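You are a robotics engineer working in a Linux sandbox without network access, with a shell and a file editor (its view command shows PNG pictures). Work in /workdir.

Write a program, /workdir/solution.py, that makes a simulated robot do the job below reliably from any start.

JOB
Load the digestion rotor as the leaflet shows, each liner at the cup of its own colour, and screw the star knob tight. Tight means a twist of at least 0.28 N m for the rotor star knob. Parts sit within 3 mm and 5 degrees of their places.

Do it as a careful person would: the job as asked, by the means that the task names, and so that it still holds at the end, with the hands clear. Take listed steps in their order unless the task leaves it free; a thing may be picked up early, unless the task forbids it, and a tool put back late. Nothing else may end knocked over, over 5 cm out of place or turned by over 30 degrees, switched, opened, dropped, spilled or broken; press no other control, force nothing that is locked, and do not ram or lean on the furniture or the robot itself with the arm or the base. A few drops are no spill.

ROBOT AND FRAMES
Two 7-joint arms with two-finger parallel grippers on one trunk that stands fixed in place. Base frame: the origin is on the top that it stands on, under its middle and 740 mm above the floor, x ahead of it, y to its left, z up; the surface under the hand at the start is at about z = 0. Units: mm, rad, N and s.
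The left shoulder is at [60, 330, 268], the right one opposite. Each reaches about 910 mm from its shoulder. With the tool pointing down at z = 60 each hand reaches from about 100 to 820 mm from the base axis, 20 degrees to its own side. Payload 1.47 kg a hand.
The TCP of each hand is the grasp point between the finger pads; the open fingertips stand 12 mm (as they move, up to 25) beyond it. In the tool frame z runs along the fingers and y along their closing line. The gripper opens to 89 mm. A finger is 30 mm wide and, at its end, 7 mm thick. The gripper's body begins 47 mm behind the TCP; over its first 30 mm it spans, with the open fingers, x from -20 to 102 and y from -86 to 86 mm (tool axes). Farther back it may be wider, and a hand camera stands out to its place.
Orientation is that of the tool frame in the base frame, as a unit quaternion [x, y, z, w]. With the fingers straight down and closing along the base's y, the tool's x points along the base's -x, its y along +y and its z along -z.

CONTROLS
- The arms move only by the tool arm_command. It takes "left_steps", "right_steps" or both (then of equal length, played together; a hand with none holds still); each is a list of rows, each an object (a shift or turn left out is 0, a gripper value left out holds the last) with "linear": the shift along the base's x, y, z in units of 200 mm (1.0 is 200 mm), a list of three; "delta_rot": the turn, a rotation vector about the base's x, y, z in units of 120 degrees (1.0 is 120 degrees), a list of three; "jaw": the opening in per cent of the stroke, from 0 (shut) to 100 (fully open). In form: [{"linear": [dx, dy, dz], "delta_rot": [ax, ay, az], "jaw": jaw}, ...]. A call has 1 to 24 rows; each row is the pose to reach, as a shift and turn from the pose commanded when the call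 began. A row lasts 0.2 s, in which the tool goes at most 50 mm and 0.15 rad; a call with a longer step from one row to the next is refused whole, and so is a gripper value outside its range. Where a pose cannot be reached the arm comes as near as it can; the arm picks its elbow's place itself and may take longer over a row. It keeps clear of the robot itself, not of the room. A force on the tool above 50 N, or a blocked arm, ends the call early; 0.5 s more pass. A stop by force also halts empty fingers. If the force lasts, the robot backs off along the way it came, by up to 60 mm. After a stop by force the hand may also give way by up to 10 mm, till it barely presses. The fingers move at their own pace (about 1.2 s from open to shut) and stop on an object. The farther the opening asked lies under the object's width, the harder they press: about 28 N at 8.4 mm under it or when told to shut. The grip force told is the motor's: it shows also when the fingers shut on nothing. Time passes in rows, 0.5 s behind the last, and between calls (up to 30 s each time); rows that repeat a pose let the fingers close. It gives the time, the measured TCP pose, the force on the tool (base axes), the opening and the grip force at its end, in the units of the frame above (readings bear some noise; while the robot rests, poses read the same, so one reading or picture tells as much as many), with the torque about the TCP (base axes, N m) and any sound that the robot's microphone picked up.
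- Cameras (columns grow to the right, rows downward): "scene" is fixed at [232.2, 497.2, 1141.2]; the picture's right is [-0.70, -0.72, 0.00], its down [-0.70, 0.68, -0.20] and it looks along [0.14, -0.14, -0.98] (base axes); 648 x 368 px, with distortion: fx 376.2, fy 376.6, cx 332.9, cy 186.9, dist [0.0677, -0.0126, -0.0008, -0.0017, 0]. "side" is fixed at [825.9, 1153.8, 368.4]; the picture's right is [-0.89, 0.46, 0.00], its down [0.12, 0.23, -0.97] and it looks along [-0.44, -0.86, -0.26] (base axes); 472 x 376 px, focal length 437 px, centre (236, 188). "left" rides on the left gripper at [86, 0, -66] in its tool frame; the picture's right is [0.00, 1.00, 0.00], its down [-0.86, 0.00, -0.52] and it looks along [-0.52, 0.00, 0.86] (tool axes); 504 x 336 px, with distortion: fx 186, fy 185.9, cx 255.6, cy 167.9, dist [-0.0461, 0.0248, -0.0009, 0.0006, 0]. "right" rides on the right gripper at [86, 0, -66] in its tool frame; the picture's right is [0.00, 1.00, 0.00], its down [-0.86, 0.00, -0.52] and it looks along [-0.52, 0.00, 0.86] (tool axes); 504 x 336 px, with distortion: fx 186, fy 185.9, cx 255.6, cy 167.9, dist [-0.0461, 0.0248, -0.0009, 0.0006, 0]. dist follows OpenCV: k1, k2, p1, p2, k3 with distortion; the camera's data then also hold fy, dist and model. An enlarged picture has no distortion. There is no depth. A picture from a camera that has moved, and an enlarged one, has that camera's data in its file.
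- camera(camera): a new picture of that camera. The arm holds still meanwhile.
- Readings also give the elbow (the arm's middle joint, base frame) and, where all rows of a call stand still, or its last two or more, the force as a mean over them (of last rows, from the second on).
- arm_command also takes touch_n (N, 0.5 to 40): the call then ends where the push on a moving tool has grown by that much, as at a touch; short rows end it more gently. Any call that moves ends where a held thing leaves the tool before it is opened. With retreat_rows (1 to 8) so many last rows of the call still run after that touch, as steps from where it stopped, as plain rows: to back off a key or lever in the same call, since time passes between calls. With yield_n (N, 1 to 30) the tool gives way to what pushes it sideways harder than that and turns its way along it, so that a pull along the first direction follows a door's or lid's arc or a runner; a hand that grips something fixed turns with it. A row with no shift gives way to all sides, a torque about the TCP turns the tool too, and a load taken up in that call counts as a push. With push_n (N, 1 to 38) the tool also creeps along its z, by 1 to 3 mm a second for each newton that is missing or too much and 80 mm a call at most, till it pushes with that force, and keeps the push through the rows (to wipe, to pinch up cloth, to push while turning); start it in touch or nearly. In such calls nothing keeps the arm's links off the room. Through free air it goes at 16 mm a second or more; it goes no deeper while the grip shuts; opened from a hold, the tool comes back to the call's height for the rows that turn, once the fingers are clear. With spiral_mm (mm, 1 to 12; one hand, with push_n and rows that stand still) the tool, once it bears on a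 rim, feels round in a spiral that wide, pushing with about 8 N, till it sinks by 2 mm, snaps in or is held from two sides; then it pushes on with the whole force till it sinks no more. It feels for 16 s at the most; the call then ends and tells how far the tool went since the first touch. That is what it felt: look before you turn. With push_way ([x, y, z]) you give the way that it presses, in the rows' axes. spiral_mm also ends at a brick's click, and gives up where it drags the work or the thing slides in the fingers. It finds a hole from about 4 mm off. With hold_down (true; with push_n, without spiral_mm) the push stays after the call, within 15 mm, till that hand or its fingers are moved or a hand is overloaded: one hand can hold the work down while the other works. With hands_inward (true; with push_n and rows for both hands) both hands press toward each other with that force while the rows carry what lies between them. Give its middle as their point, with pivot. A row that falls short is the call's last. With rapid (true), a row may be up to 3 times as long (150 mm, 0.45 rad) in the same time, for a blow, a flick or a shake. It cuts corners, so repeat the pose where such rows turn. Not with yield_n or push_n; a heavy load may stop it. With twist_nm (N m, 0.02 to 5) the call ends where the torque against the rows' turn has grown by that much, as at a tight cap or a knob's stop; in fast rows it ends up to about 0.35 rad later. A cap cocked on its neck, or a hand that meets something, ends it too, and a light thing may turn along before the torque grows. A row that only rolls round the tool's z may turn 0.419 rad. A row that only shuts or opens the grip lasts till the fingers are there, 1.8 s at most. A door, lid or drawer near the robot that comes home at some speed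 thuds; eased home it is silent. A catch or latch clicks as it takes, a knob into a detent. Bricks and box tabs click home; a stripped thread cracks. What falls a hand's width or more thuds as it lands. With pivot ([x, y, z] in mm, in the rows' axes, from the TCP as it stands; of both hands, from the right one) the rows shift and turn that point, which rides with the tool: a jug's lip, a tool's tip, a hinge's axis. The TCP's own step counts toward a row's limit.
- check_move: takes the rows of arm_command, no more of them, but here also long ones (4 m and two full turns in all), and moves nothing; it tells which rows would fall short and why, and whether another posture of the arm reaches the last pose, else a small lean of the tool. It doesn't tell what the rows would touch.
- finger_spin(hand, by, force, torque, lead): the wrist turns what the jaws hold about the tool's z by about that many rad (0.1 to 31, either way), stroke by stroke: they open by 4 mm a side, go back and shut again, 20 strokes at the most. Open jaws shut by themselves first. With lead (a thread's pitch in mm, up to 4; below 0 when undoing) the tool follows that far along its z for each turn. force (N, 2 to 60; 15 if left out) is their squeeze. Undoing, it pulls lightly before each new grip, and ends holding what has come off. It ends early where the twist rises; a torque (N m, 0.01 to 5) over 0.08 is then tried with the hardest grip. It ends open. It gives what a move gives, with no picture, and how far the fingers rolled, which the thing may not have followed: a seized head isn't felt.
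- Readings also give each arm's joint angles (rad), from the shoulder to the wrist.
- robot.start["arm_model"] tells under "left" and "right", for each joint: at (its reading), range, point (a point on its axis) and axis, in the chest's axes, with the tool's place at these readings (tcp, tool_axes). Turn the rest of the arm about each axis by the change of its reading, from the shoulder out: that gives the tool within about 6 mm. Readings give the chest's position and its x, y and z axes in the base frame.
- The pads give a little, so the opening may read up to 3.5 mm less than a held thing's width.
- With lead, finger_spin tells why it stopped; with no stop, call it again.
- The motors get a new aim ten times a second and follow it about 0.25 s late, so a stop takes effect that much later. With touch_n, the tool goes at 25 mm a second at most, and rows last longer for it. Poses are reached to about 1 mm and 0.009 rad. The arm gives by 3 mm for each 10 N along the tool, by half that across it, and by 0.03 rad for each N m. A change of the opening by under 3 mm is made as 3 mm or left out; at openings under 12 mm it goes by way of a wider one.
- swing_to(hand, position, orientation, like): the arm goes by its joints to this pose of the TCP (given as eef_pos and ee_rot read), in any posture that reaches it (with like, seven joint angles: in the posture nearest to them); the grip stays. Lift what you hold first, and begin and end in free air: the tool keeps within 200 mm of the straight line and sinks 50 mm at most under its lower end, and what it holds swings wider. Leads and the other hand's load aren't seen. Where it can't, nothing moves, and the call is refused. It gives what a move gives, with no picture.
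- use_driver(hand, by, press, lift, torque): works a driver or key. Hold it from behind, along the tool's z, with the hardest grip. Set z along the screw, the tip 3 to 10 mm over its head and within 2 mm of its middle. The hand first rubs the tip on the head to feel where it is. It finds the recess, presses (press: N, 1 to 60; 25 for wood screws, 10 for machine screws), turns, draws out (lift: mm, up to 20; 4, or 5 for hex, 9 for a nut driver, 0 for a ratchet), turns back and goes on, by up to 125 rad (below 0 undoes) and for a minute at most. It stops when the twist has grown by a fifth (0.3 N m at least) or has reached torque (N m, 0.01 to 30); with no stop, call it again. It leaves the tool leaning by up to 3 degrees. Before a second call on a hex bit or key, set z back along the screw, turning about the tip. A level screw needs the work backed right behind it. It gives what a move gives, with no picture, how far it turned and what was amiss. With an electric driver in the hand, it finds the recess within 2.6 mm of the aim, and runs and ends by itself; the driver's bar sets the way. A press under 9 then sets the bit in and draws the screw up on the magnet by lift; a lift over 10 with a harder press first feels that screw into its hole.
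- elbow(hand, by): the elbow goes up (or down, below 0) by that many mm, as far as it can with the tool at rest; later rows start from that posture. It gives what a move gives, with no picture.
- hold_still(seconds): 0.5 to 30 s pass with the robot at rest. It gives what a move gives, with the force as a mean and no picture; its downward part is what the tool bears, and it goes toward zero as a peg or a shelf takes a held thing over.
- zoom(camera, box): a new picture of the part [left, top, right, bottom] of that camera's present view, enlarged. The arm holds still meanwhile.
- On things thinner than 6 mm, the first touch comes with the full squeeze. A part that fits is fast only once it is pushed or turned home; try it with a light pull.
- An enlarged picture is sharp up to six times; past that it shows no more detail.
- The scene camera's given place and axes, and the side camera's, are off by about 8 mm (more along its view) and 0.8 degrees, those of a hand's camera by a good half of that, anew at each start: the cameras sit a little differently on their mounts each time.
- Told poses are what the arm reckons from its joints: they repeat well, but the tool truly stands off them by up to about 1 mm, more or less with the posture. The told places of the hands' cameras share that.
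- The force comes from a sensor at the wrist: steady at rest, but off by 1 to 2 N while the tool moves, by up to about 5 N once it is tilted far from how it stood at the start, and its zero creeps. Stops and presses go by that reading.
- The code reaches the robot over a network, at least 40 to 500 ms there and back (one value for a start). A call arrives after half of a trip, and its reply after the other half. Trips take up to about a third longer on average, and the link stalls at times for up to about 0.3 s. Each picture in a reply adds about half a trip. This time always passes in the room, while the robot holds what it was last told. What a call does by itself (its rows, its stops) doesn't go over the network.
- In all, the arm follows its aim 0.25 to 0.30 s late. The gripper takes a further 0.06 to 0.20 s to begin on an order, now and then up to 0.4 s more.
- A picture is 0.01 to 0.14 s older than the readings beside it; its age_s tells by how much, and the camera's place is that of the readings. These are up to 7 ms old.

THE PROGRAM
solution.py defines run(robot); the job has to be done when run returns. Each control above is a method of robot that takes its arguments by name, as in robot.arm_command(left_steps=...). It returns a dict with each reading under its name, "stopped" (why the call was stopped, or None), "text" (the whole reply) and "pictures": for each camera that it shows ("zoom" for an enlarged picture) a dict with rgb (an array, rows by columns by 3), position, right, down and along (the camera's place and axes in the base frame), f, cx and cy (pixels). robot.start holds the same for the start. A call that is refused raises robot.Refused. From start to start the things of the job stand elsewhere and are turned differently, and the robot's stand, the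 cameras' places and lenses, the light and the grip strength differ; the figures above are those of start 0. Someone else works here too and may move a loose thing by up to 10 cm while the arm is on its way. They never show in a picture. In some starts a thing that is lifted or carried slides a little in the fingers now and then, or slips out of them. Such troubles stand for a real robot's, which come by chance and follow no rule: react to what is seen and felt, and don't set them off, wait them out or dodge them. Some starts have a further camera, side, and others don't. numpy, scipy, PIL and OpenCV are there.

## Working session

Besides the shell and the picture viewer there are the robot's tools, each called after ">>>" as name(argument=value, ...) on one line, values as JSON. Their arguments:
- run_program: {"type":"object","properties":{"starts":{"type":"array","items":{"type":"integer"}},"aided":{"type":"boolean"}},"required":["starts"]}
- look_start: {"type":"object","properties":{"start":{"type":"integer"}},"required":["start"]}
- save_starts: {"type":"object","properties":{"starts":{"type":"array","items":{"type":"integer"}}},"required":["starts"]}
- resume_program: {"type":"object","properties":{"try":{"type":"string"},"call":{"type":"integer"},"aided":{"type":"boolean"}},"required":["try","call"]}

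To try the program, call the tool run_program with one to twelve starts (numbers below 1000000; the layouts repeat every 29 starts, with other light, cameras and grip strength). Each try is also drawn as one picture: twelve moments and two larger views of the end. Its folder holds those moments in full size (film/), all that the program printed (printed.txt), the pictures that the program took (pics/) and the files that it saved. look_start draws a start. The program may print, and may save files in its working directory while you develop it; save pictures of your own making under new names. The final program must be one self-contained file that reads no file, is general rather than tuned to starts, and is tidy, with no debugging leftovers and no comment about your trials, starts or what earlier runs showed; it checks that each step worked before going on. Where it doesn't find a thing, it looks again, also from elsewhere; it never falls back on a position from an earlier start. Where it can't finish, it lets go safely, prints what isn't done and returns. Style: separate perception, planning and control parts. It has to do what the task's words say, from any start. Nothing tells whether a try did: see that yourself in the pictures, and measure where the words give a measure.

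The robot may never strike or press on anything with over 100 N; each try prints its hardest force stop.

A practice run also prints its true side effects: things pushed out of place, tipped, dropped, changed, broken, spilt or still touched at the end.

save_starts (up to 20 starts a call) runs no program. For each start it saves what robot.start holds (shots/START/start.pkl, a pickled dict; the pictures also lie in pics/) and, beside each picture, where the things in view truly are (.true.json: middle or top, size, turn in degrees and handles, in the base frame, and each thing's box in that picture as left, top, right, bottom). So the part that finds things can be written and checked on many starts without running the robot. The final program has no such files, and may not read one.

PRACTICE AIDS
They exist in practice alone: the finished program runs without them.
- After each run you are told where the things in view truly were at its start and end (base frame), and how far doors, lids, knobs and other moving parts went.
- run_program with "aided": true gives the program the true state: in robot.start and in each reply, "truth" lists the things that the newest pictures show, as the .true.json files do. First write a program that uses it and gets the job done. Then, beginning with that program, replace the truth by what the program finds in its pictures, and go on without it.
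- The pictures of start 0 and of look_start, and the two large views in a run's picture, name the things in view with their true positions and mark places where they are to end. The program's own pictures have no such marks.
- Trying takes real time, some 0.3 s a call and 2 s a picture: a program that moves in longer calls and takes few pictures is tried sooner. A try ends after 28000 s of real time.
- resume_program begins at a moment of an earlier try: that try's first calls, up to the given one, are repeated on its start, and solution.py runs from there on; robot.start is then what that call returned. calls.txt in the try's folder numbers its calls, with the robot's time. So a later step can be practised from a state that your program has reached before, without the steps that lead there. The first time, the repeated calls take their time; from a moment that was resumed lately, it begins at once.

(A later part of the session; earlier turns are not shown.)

```bash
cd /workdir && sed -n 1960,2290p solution.py
```

```text
            if hint.kind in self.missing() and room.in_front(hint.top, picture.pose.p):
                close = self.hand.close_up(thing_skin(hint))
                part = fit_pose(close, settle(close, hint, self.screens(), 7.5, any_yaw=True), self.screens(), STANDING)
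                if self.admit(close, part) and not self.lost:
                    self.table.append(part.pose.p)

    def look_for_fallen(self, spot):
        """Adds the lost parts that lie round a spot, on the table or on other things."""
        room, screens = self.bare_room(), self.screens()
        picture = self.hand.close_up(spot * [1, 1, 0] + arc(190.0, 20.0, 16)[0])
        eye = picture.pose.p

        def could_lie(middles):
            return (room.distance(middles, 30.0) > 5) & ~hidden(middles, eye, room.things) & room.in_front(middles, eye)

        near_rotor = level_distance(spot, self.rotor.pose.p) <= 150
        for perched, kind in itertools.product((False, True) if near_rotor else (False,), KIT):
            if not any(part.kind is kind for part in self.lost):
                continue
            search = (self.rotor.pose.p, 120.0, PERCHES) if perched else (spot, 240.0, RESTS[kind])
            for hint in find_fallen(picture, kind, *search, could_lie)[:4]:
                if kind in self.missing():
                    close = self.hand.close_up(thing_skin(hint, 1.3))
                    part = settle_fallen(close, hint, screens, 8.0)
                    if shown_share(close, part, screens) > 0.5:
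                        self.admit(close, part)

    def review(self, picture):
        """Brings the parts that a picture shows well up to date; those that are gone are looked for in it."""
        for part in list(self.loose):
            screens = self.screens(part)
            if picture.scale(part.top) < 0.5 or level_distance(part.top, picture.pose.p) > 260 \
                    or shown_share(picture, part, screens) < (0.7 if part.stands else 0.5):
                continue
            if part.stands:
                view, seen = picture, fit_pose(picture, settle(picture, part, screens, 6.0), screens, STANDING)
                seen.pose = Pose.standing(*seen.pose.p[:2], yaw=seen.pose.yaw)
            else:
                view = self.hand.close_up(thing_skin(part, 1.3))
                seen = find_again(view, part, screens, 8.0)
            if seen.score > 0.7 or seen.score > (0.35 if part.stands else 0.5) and coloured_like(view, seen):
                part.pose, part.score = seen.pose, seen.score
            else:
                self.loose.remove(part)
                self.lost.append(part)
        if self.missing():
            self.look_for_standing(picture)

    def look_round(self, spot, all_sides=False):
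        """Looks at a spot from one side after another, until all parts are known or, if asked, from all sides."""
        for picture in self.tour(spot, 320.0):
            self.review(picture)
            if self.lost:
                self.look_for_fallen(spot)
            if not (all_sides or self.missing()):
                return

    def search(self, far=True):
        """Looks round the spots where parts were lost and then, if `far`, all over the table, until all are known."""
        spots = [part.pose.p for part in self.lost]
        if far:
            grid = self.leaflet.place([(across, back, 0) for across in (-560, -190, 190, 560) for back in (-380, -20)])
            spots += sorted([self.rotor.pose.p, *grid], key=lambda spot: level_distance(spot, self.rotor.pose.p))
        for spot in spots:
            if self.missing():
                self.look_round(spot)


class Loader:
    """The steps of the leaflet."""
    TRIES = 10

    def __init__(self, bench):
        self.bench = bench
        self.checked = set()   # seats whose parts were seen to sit well
        self.tried = []        # tool poses that the present step has used
        self.twist = None      # of the knob, once it is tight

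    @property
    def hand(self):
        return self.bench.hand

    def seats(self):
        """All seats in the leaflet's order; within a step, the cup that is most hemmed in by the robot comes first."""
        bench = self.bench
        cups = sorted(enumerate(bench.colours), key=lambda cup: level_distance(
            bench.rotor.pose.place(Seat(SLEEVE, *cup).pose.p), bench.hands[0].arm.shoulder))
        return [Seat(kind, *cup) for kind in (SLEEVE, LINER, LID) for cup in cups] + [Seat(CROSS), Seat(KNOB)]

    def work(self):
        """Goes through the steps in their order, trying again after any trouble."""
        troubles = Counter()
        while self.twist is None:
            seat = next((seat for seat in self.seats() if seat not in self.checked), None)
            try:
                if seat is None:
                    self.twist = self.tighten()
                else:
                    self.load(seat)
            except SETBACKS as trouble:
                print(f"{seat or 'tightening'}: {trouble}")
                troubles[seat] += 1
                if troubles[seat] == self.TRIES:
                    raise Unfinished(f"{self.TRIES} tries at one step failed")
                with suppress(*SETBACKS):
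                    self.recover(seat, trouble)

    def load(self, seat):
        if self.hand.held:
            self.check_grip()
            if not (seat.takes(self.hand.held) and self.put_options(self.hand, seat, self.hand.held, self.hand.width)):
                self.set_aside()
        if self.hand.held is None:
            self.fetch(seat)
        if seat not in self.bench.loaded:
            self.insert(seat)
        self.inspect(seat)
        self.checked.add(seat)
        self.tried.clear()
        self.hand.wary = False

    @contextmanager
    def trying(self, tool):
        """Notes a tool pose that leads to trouble."""
        try:
            yield
        except Trouble:
            self.tried.append(tool)
            raise

    def untried_first(self, hand, options):
        """Ranks (worth, tool pose) pairs anew, so that a second try differs from the first.

        Where the arm fell short, it is to differ in the lean or in the hand.
        """
        def doubts(tool):
            balked = [other for other in hand.balked if np.linalg.norm(tool.p - other.p) < 40]
            same_lean = sum(abs(tool.tilt - other.tilt) < 0.08 for other in balked)
            return sum(tool.is_near(other, 15.0, 0.15) for other in self.tried) + len(balked) + same_lean

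        return sorted(((worth - 8 * doubts(tool), tool) for worth, tool in options), key=lambda option: -option[0])

    # ---- Taking a part

    def put_options(self, hand, seat, held, width, room=None):
        """Tool poses at which a hand seats a part held in this way, best first."""
        rotor, let_go = self.bench.rotor.pose, seat.let_go(held.pose)
        if -held.pose.R[2, 2] < np.cos(0.15 if seat.kind is KNOB else 0.65) or let_go > 32:
            return []
        place = rotor @ seat.pose.raised(let_go)
        outward = None if seat.cup is None else heading(place.p - rotor.p)
        room = (room or self.bench.room()).cleared(place.p, SLEEVE, LINER)
        turns = QUARTER_TURNS if seat.kind is CROSS else ANY_TURN
        gap, rise = width + RELEASE_SPARE, seat.hover - place.p[2]
        return self.untried_first(hand, put_poses(hand.arm, room, held.pose, gap, place, turns, rise, outward))

    def plans(self, hand, seat, parts):
        """Ways for a hand to take one of these standing parts for a seat."""
        plans, room, grip = [], self.bench.room_for(hand), GRIPS[seat.kind]
        styles = [(12 * abs(lean) + 9 * grip.depths.index(depth), lean, depth)
                  for lean in np.radians(LEANS) for depth in grip.depths]
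        for cost, lean, depth in sorted(styles, key=lambda style: style[0]):
            if any(plan.worth > max(11 - cost, 0) for plan in plans):
                break
            for part in parts:
                picks = self.untried_first(hand, pick_poses(hand.arm, room, part, lean, depth))
                for worth, tool in picks[:3 if part.kind is CROSS else 1]:
                    puts = self.put_options(hand, seat, held_by(tool, part), grip.width, room)
                    worth = (min(worth, puts[0][0]) if puts else worth - 45) - cost - 4 * self.bench.hands.index(hand)
                    plans.append(Plan(worth, hand, part, tool, grip.width, direct=bool(puts)))
        return plans

    def best_plan(self, seat, parts):
        """The best way to take one of these standing parts, or None. The arm nearer to the rotor is asked first."""
        plans = []
        for hand in self.bench.hands:
            if not any(plan.worth > GOOD_PLAN for plan in plans):
                plans += self.plans(hand, seat, parts)
        return max(plans, key=lambda plan: plan.worth, default=None)

    def righting_options(self, hand, part, spare=PICK_SPARE):
        room = self.bench.room_for(hand)
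        spots = self.bench.free_spots(hand.arm, room)
        return self.untried_first(hand, righting_poses(hand.arm, room, part, spare, spots))

    def righting_plan(self):
        """The best way to take a part that has fallen, or has landed on something; or None."""
        fallen, plans = [part for part in self.bench.loose if not part.stands], []
        for part in fallen:
            if part.upright and (plan := self.best_plan(self.seat_of(part), [part])):
                return replace(plan, direct=False)
        for hand, spare, part in itertools.product(self.bench.hands, (PICK_SPARE, 7.0), fallen):
            if not part.upright and not any(plan.worth > HANDY for plan in plans):
                cost = 6 * self.bench.hands.index(hand) + 0.5 * (PICK_SPARE - spare)
                plans += [Plan(worth - cost, hand, part, tool, GRIPS[part.kind].girth, spare)
                          for worth, tool in self.righting_options(hand, part, spare)[:1]]
        return max(plans, key=lambda plan: plan.worth, default=None)

    def clearing_plan(self, parts):
        """A way to take away the standing part that is nearest to one of these; or None."""
        def nearness(other):
            return min(distance_to(part, thing_skin(other)).min() for part in parts)

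        for other in sorted((other for other in self.bench.loose if other.stands and other not in parts), key=nearness):
            plan = self.best_plan(self.seat_of(other), [other]) if nearness(other) < 70 else None
            if plan is not None:
                return replace(plan, direct=False)
        return None

    def seat_of(self, part):
        return next(seat for seat in self.seats() if seat.takes(part) and seat not in self.bench.loaded)

    def count_in_seated(self):
        """Counts as loaded what was taken for loose, but is on its seat."""
        bench = self.bench
        for seat, part in itertools.product(self.seats(), list(bench.loose)):
            rider = carried(bench.rotor.pose.inverse(), [part])[0]
            if seat not in bench.loaded and seat.takes(part) and seat.bears(rider):
                bench.loose.remove(part)
                bench.loaded[seat] = rider

    def fetch(self, seat):
        """Takes a part for an empty seat.

        Before that it stands up what has fallen, and moves what is in the way or badly placed.
        """
        bench, looked_again = self.bench, False
        for _ in range(10):
            if seat not in bench.loaded and not any(map(seat.takes, bench.loose)):
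                bench.search()
            self.count_in_seated()
            if seat in bench.loaded:
                return
            parts = list(filter(seat.takes, bench.loose))
            if not parts:
                raise Unfinished(f"no part was found for the {seat}")
            standing = [part for part in parts if part.stands]
            plan = self.righting_plan() or self.best_plan(seat, standing) or self.clearing_plan(parts)
            if plan is None:
                if looked_again:
                    raise Unfinished(f"the part for the {seat} is out of reach")
                bench.make_way(parts[0].middle)
                bench.look_round(parts[0].middle, all_sides=True)
                looked_again = True
                continue
            if plan.hand is not self.hand:
                bench.take_over(plan.hand)
            self.pick(plan)
            if plan.direct:
                return
            self.set_aside()
        raise Trouble("no grip was found that can seat the part")

    def pick(self, plan):
        """Goes over a part, looks at it afresh, grips it and lifts it."""
        bench, hand, part = self.bench, self.hand, plan.part
        planned, gap = replace(part), plan.width + plan.spare
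        hand.set_gap(gap)
        with self.trying(plan.tool):
            hand.travel(plan.tool.raised(OVER_PARTS), bench.room())
        bench.review(hand.picture())
        if part not in bench.loose:
            raise Trouble("the part is no longer where it was")
        if planned.upright and part.upright:
            if part.kind.period:
                tool = part.pose @ planned.pose.inverse() @ plan.tool
            else:
                tool = plan.tool.shifted(part.pose.p - planned.pose.p)
            options = best_descents(hand.arm, bench.room().without(part), [tool], gap, OVER_PARTS)
        else:
            options = [] if planned.upright else self.righting_options(hand, part, plan.spare)
        if not options:
            raise Trouble("the way down to the part is not free")
        tool = max(options, key=lambda option: option[0] + 4 * option[1].is_near(plan.tool, 15.0, 0.15))[1]
        with self.trying(tool):
            if not tool.is_near(plan.tool, 15.0, 0.15):
                hand.travel(tool.raised(OVER_PARTS), bench.room())
            self.grip(part, tool, plan.width)
            self.unstick()
            bench.loose.remove(part)
            hand.move(tool.raised(OVER_PARTS), 30.0)
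        self.check_grip()

    def grip(self, part, tool, width):
        """Comes straight down on a part and closes on it, with a look just over it and, if it stands, beside it."""
        hand = self.hand
        hand.check_way(tool)
        hand.move(tool.raised(hand.tool.p[2] - tool.p[2]))
        brink = thing_skin(part)[:, 2].max() + 8 - tool.place(hand.skin())[:, 2].min()
        for stop in (tool.raised(brink), tool):
            if hand.feel_down(stop, touch=5.0) and hand.tool.p[2] > tool.p[2] + 2.0:
                raise TableInDoubt("the hand met something on the way down")
            if stop is not tool or part.stands:
                seen = self.confirm(part)
        hand.close_on(width, 16.0 if part.toppled and part.kind.small else None)
        held = held_by(hand.tool, seen)
        hand.held = held.shifted(held.middle * [0, -1, 0])

    def confirm(self, part):
        """The part from close by, if it is still where the fingers are heading."""
        picture, screens = self.hand.close_up(thing_skin(part, 1.3)), self.bench.screens(part)
        seen = fit_pose(picture, settle(picture, part, screens, 3.0), screens, STANDING if part.stands else LEANING)
        if seen.score < 0.4 and not part.stands:
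            seen = find_again(picture, part, screens, 4.0)
        if seen.score < 0.4 or level_distance(seen.middle, part.middle) > 4.5:
            raise Trouble("the part is no longer where it was")
        return seen

    def unstick(self):
        """Lifts a gripped part a little, and leaves it if it doesn't come freely."""
        hand = self.hand
        tool = hand.tool
        if hand.play(straight(tool, tool.raised(12), 4.0), touch_n=10.0) and hand.grips:
            hand.play([tool, tool])
            hand.release()
            raise Trouble("the part does not come free")

    def check_grip(self):
        if not self.hand.grips:
            raise Trouble("the part has left the fingers")

    # ---- Setting a part down

    def set_down_pose(self):
        """A tool pose that leaves the held part on the table, as upright and as easy to take again as may be."""
        hand, room = self.hand, self.bench.room()
        gap, spots = hand.width + RELEASE_SPARE, self.bench.free_spots(hand.arm, room)
        for tilt, rest in rests_of(hand.held, gap):
            lying, ranked = tilt > ON_ITS_SIDE, []
            turns = ANY_TURN[::4] if lying else ANY_TURN
            for spot in spots:
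```

```bash
cd /workdir && sed -n 2290,2600p solution.py
```

```text
            for spot in spots:
                options = put_poses(hand.arm, room, rest.inverse(), gap, Pose.standing(*spot), turns, OVER_PARTS)
                for _, tool in self.untried_first(hand, options)[:6 if lying else 1]:
                    part = carried(tool, [hand.held])[0]
                    if room.distance(thing_skin(part), 30.0).min() > 12:
                        ranked.append((self.handiness(part), tool))
                        if ranked[-1][0] > HANDY:
                            return tool
            if ranked:
                return max(ranked, key=lambda option: option[0])[1]
        raise Unfinished(f"there is no free spot to set the {hand.held.kind.name} down")

    def handiness(self, part):
        """The worth of the next grip on a part that is let go like this: to its seat or, if it lies, to standing."""
        if part.upright:
            plan = self.best_plan(self.seat_of(part), [part.shifted(-part.lowest * UP)])
            return 0.0 if plan is not None and plan.direct else -np.inf
        if part.pose.tilt <= ON_ITS_SIDE:
            return 0.0
        part = part.tipped(np.radians(124 if part.kind is LID else 90))
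        options = self.righting_options(self.hand, part.shifted(-part.lowest * UP))
        return options[0][0] if options else -np.inf

    def glance_at_held(self):
        """Brings the held part's pose up to date if it can be made out."""
        hand = self.hand
        with suppress(Trouble):
            self.measure_held(hand.close_up(thing_skin(hand.load, 1.5)))
        self.check_grip()

    def set_aside(self):
        """Leaves the held part on the table."""
        bench, hand = self.bench, self.hand
        self.glance_at_held()
        planned = self.set_down_pose()
        place = planned @ hand.held.pose
        with self.trying(planned):
            hand.travel(planned.raised(OVER_PARTS), bench.room())
            self.glance_at_held()
            tool = place @ hand.held.pose.inverse()
            if not tool.is_near(planned, 8.0, 0.06):
                raise Trouble("the part has slid in the fingers")
            hand.check_way(tool)
            hand.move(tool.raised(30), 25.0)
            hand.feel_down(tool.raised(-tool.place(hand_skin(round(hand.gap)))[:, 2].min() - 5), [tool.p[2]])
        self.check_grip()
        part = hand.load
        hand.release()
        if part.upright and abs(part.lowest) < 6:
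            bench.loose.append(replace(part, pose=Pose.standing(*part.pose.p[:2], yaw=part.pose.yaw)))
        else:
            bench.lost.append(part)
            self.tried.append(tool)
        hand.move(tool.raised(OVER_PARTS), 30.0)
        bench.search(far=False)

    # ---- Seating a part

    def measure_held(self, picture):
        hand = self.hand
        self.check_grip()
        shade = fingers(hand.tool, hand.gap - 4.0)   # right beside the pads, a part's edges are lost in their shade
        seen = find_held(picture, hand.load, hand.tool, [shade])
        if seen.score < (0.5 if seen.pose.is_near(hand.load.pose, 4.0, 0.1) else SURE):
            raise GripInDoubt("the part in the fingers could not be made out")
        hand.held = replace(hand.held, pose=hand.tool.inverse() @ seen.pose)

    def measure(self, picture, thing, slack):
        screens = self.bench.screens(thing)
        seen = fit_pose(picture, settle(picture, thing, screens, 4.5), screens, slack)
        if seen.score < 0.35:
            raise RotorInDoubt(f"the {thing.kind.name} is not where it was")
        return seen

    def aim(self, seat, place, whole):
        """Measures the held part and its seat in one picture; returns the part's pose when seated."""
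        bench, hand = self.bench, self.hand
        below = replace(seat, kind=SUPPORTS.get(seat.kind))
        support = bench.rotor if whole or below not in bench.loaded else bench.assembly()[below]
        picture = hand.close_up(np.vstack([thing_skin(hand.load), thing_skin(support)]))
        self.measure_held(picture)
        seen = self.measure(picture, support, STANDING if support is bench.rotor else LEANING)
        if support is bench.rotor:
            bench.rotor = replace(seen, pose=Pose.standing(*seen.pose.p, yaw=seen.pose.yaw))
            middle = bench.rotor.pose.place(seat.pose.p)
        else:
            middle = seen.top + (seat.pose.p[2] - seat.rim) * UP
            ideal = (bench.rotor.pose.place(seat.pose.p) - middle) * [1, 1, 0]
            middle += ideal * min(0.4 / np.linalg.norm(ideal), 1.0)
        yaw = place.yaw - (wrap(place.yaw - bench.rotor.pose.yaw, np.pi / 2) if seat.kind is CROSS else 0)
        return Pose.standing(*middle, yaw=yaw)

    def insert(self, seat):
        """Takes the held part to its seat, lowers it by feel, and lets go."""
        bench, hand = self.bench, self.hand
        place = self.line_up(seat)
        over_seat = self.lower(seat, place @ hand.held.pose.inverse())
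        if seat.kind is KNOB:
            # The thread is started before the fingers open, so that the knob stays on.
            turnable = free_turns(hand.arm, bench.room(), hand.tool)[1] * KNOB_STEP
            hand.twist(max(turnable, -4.5), axis=place.p, push_n=5.0)
        pose = hand.load.pose.raised(0.0 if seat.kind is KNOB else -over_seat)
        bench.loaded[seat] = replace(hand.held, pose=bench.rotor.pose.inverse() @ pose)
        hand.release()
        hand.move(hand.tool.raised(max(70.0, OVER_ROTOR + 25 - hand.tool.p[2])), 20.0)

    def line_up(self, seat):
        """Brings the held part straight over its seat; returns the part's pose when seated."""
        hand = self.hand
        options = self.put_options(hand, seat, hand.held, hand.width)
        if not options:
            raise Trouble("this grip can't seat the part")
        if seat.kind is KNOB:
            options.sort(key=lambda option: -min(hand.arm.roll(option[1]), 2.1) - min(option[0], 8))
        tool = options[0][1]
        self.tried.append(tool)
        place = tool @ hand.held.pose
        hand.travel(tool.raised(seat.hover - place.p[2]), self.bench.room())
        place = self.aim(seat, place, whole=True)
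        for _ in range(3):
            hand.move(place.raised(seat.brink - place.p[2]) @ hand.held.pose.inverse(), 25.0)
            place = self.aim(seat, place, whole=False)
            if level_distance(hand.load.pose.p, place.p) < 1.5 and hand.load.pose.tilt < 0.03:
                break
        return place

    def lower(self, seat, tool):
        """Lowers the held part toward the tool pose that seats it; returns how far over its seat it has stopped."""
        hand, above = self.hand, self.hand.tool.p[2]
        hand.check_way(tool.raised(seat.let_go(hand.held.pose)))
        rim = tool.p[2] + seat.rim - seat.pose.p[2]
        hand.move(tool.raised(rim - tool.p[2] + 8), 15.0)
        edges = [rim, tool.p[2]] + {CROSS: [tool.p[2] + 15], KNOB: [rim - 5]}.get(seat.kind, [])
        free = THREAD_LENGTH if seat.kind is KNOB else seat.let_go(hand.held.pose)
        beyond = 0.0 if seat.kind is LINER and free > 2 else 5.0
        touched = False
        for touch in (4.0, 7.0, 10.0, 10.0):   # a part that only rubs on the way goes on
            touched |= hand.feel_down(tool.raised(free - beyond), edges, touch)
            self.check_grip()
            if hand.tool.p[2] < tool.p[2] + free + 1.5 or hand.read("contact_force")[2] > 6:
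                break
        short = hand.tool.p[2] - tool.p[2] - free
        if short <= 3.5 and (touched or free):
            return free + short
        hand.move(hand.tool.raised(above - hand.tool.p[2]), 10.0)
        if short > 3.5:
            raise GripInDoubt(f"the part stopped {short:.0f} mm short of its seat")
        raise RotorInDoubt("the part did not meet its seat")

    def sight(self, seat):
        """Measures a loaded part from where the hand is or, failing that, from other sides."""
        bench, hand = self.bench, self.hand
        for _ in itertools.chain([None], bench.visit(bench.assembly()[seat].pose.p, 265.0)):
            part = bench.assembly()[seat]
            with suppress(Trouble):
                picture = hand.close_up(thing_skin(part))
                seen = self.measure_knob(picture, part) if seat.kind is KNOB else self.measure(picture, part, LEANING)
                plain = SURE if seat.kind is KNOB else 0.75
                if seen.score > plain or seen.score > 0.5 and coloured_like(picture, seen):
                    bench.loaded[seat] = replace(seen, pose=bench.rotor.pose.inverse() @ seen.pose)
                    return seen
        return None

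    def inspect(self, seat):
        """Checks that a part sits in its place, and takes it out again if not."""
        bench, hand = self.bench, self.hand
        part = self.sight(seat)
        if part is None:
            bench.lost.append(bench.assembly()[seat])
            del bench.loaded[seat]
            raise Trouble("the part is not in its seat")
        if seat.kind is KNOB or seat.holds(bench.loaded[seat]):
            return
        room = bench.room().cleared(part.pose.p, SLEEVE, LINER, part.kind)
        for lean in np.radians(LEANS):
            for _, tool in pick_poses(hand.arm, room, part, lean, GRIPS[part.kind].depths[-1])[:1]:
                rise = seat.hover - part.pose.p[2]
                hand.set_gap(GRIPS[part.kind].width + RELEASE_SPARE)
                hand.travel(tool.raised(rise), bench.room())
                self.grip(part, tool, GRIPS[part.kind].width)
                self.unstick()
                del bench.loaded[seat]
                hand.move(tool.raised(rise), 8.0)
                raise Trouble("the part sat off its place")
        raise Unfinished(f"the {seat} sits off its place")

    # ---- The knob

    def measure_knob(self, picture, knob):
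        """The knob on the spindle, at any height of the thread and any turn."""
        screens = self.bench.screens(knob)
        guesses = [replace(knob, pose=Pose.standing(*knob.pose.p[:2], SEAT_HEIGHTS[KNOB] + height))
                   for height in np.arange(0, THREAD_LENGTH + 1, 1.5)]
        seen = best_scoring(settle(picture, guess, screens, 4.5, any_yaw=True) for guess in guesses)
        seen = fit_pose(picture, seen, screens, UPRIGHT)
        if seen.score < 0.35:
            raise Trouble("the knob could not be made out")
        return seen

    def tighten(self):
        """Runs the knob down its thread, stroke by stroke, and tightens it; returns the twist."""
        bench, hand, seat = self.bench, self.hand, Seat(KNOB)
        knob = self.sight(seat)
        if knob is None:
            self.checked.discard(seat)
            raise Trouble("the knob is not to be seen on the spindle")
        room = bench.room().cleared(knob.pose.p, KNOB)
        grips = pick_poses(hand.arm, room, knob, 0.0, 13.0, rise=70.0)
        if not grips:
            raise Unfinished("the knob is out of the hand's reach")
        wrench = Wrench(hand, grips[0][1], *free_turns(hand.arm, room, grips[0][1]))
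        hand.set_gap(GRIPS[KNOB].width + PICK_SPARE)
        hand.travel(wrench.tool.raised(70), bench.room())
        hand.move(wrench.tool.raised(25), 25.0)
        if hand.feel_down(wrench.tool, touch=5.0):
            raise RotorInDoubt("the hand met something on the way down")
        twist, left = 0.0, knob.pose.p[2] - seat.pose.p[2]
        for _ in range(80):
            if wrench.run(slowly=left - wrench.sunk < 2.0):
                twist = wrench.tighten(AIMED_TWIST)
            if twist >= LEAST_TWIST or wrench.sunk > left + 4.0:
                break
        hand.set_gap(GRIPS[KNOB].width + PICK_SPARE)
        hand.move(hand.tool.raised(70), 20.0)
        if twist < LEAST_TWIST:
            raise Trouble("the knob did not come tight")
        if self.sight(seat) is None or abs(bench.loaded[seat].pose.p[2] - seat.pose.p[2]) > 2.4:
            raise Trouble("the knob is tight but not down on the cross")
        return twist

    # ---- After trouble

    def recover(self, seat, trouble):
        """Gets the hand back into free air, and the knowledge of the table up to date."""
        bench, hand = self.bench, self.hand
        spot, dropped = hand.tool.p, hand.held and not hand.grips
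        if dropped:
            part, hand.held = hand.load, None
            if level_distance(part.pose.p, bench.rotor.pose.p) < 150:
                self.doubt_last_step()
            if seat and seat.takes(part) and level_distance(part.pose.p, bench.rotor.pose.place(seat.pose.p)) < 12:
                bench.loaded[seat] = replace(part, pose=seat.pose)
            else:
                bench.lost.append(replace(part, pose=Pose.standing(*part.pose.p[:2])))
        self.back_off()
        bench.review(hand.picture())
        if isinstance(trouble, NoWay):
            bench.make_way(trouble.goal.p)
        if isinstance(trouble, (RotorInDoubt, GripInDoubt)) and bench.check_rotor():
            self.doubt_last_step()
        if isinstance(trouble, TableInDoubt) or dropped and bench.lost:
            bench.look_round(spot, all_sides=True)
        if hand.held is None:
            bench.search(far=False)
        elif isinstance(trouble, GripInDoubt):
            self.set_aside()

    def doubt_last_step(self):
        """Has the parts that lie uppermost on the rotor inspected again."""
        kinds = [seat.kind for seat in self.bench.loaded]
        self.checked = {seat for seat in self.checked if seat.kind is not kinds[-1]}

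    def back_off(self):
        """Opens empty fingers, and lifts the hand over the parts on the table."""
        hand = self.hand
        if hand.held is None:
            hand.set_gap(max(hand.gap + 3, hand.width + RELEASE_SPARE))
        lowest = hand.tool.place(hand.skin())[:, 2].min()
        with suppress(Trouble):
            if lowest < OVER_PARTS:
                hand.move(hand.tool.raised(OVER_PARTS - lowest), 20.0)

    # ---- The end

    def outstanding(self):
        """The steps that are not done."""
        if self.bench.rotor is None:
            return ["everything"]
        return [str(seat) for seat in self.seats() if seat not in self.checked] + ["tightening the knob"]

    def stand_back(self):
        """Sets down what is still held, and takes the hand well clear of the things."""
        hand = self.hand
        for _ in range(3):
            if hand.held and hand.grips:
                with suppress(Unfinished, *SETBACKS):
                    self.back_off()
                    self.set_aside()
        with suppress(Trouble):
            if hand.held and hand.grips:
                hand.feel_down(hand.tool.raised(-hand.load.lowest - 5))
                hand.release()
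            hand.held = None
            self.back_off()
            hand.move(hand.tool.raised(max(OVER_ROTOR + 120 - hand.tool.p[2], 0)))
        if self.bench.rotor is not None:
            self.bench.park(hand, self.bench.room())


def run(robot):
    loader = Loader(Bench(robot))
    try:
        loader.bench.survey()
        loader.work()
        print(f"The rotor is loaded and the knob tightened to {loader.twist:.2f} N m.")
    except (Unfinished, *SETBACKS) as reason:
        print(f"Stopped because {reason}. Not done: {', '.join(loader.outstanding())}.")
    loader.stand_back()
```

```bash
cd /workdir && cp solution.py final_v2.py && md5sum solution.py && grep -n -i -E "start [0-9]|run [0-9]|debug|todo|log\(|open\(|truth" solution.py
```

```text
8993cdb98971057b085eee6a6db3f2b7  solution.py
303:            self._maps[key] = np.log(blurred + 20)
```

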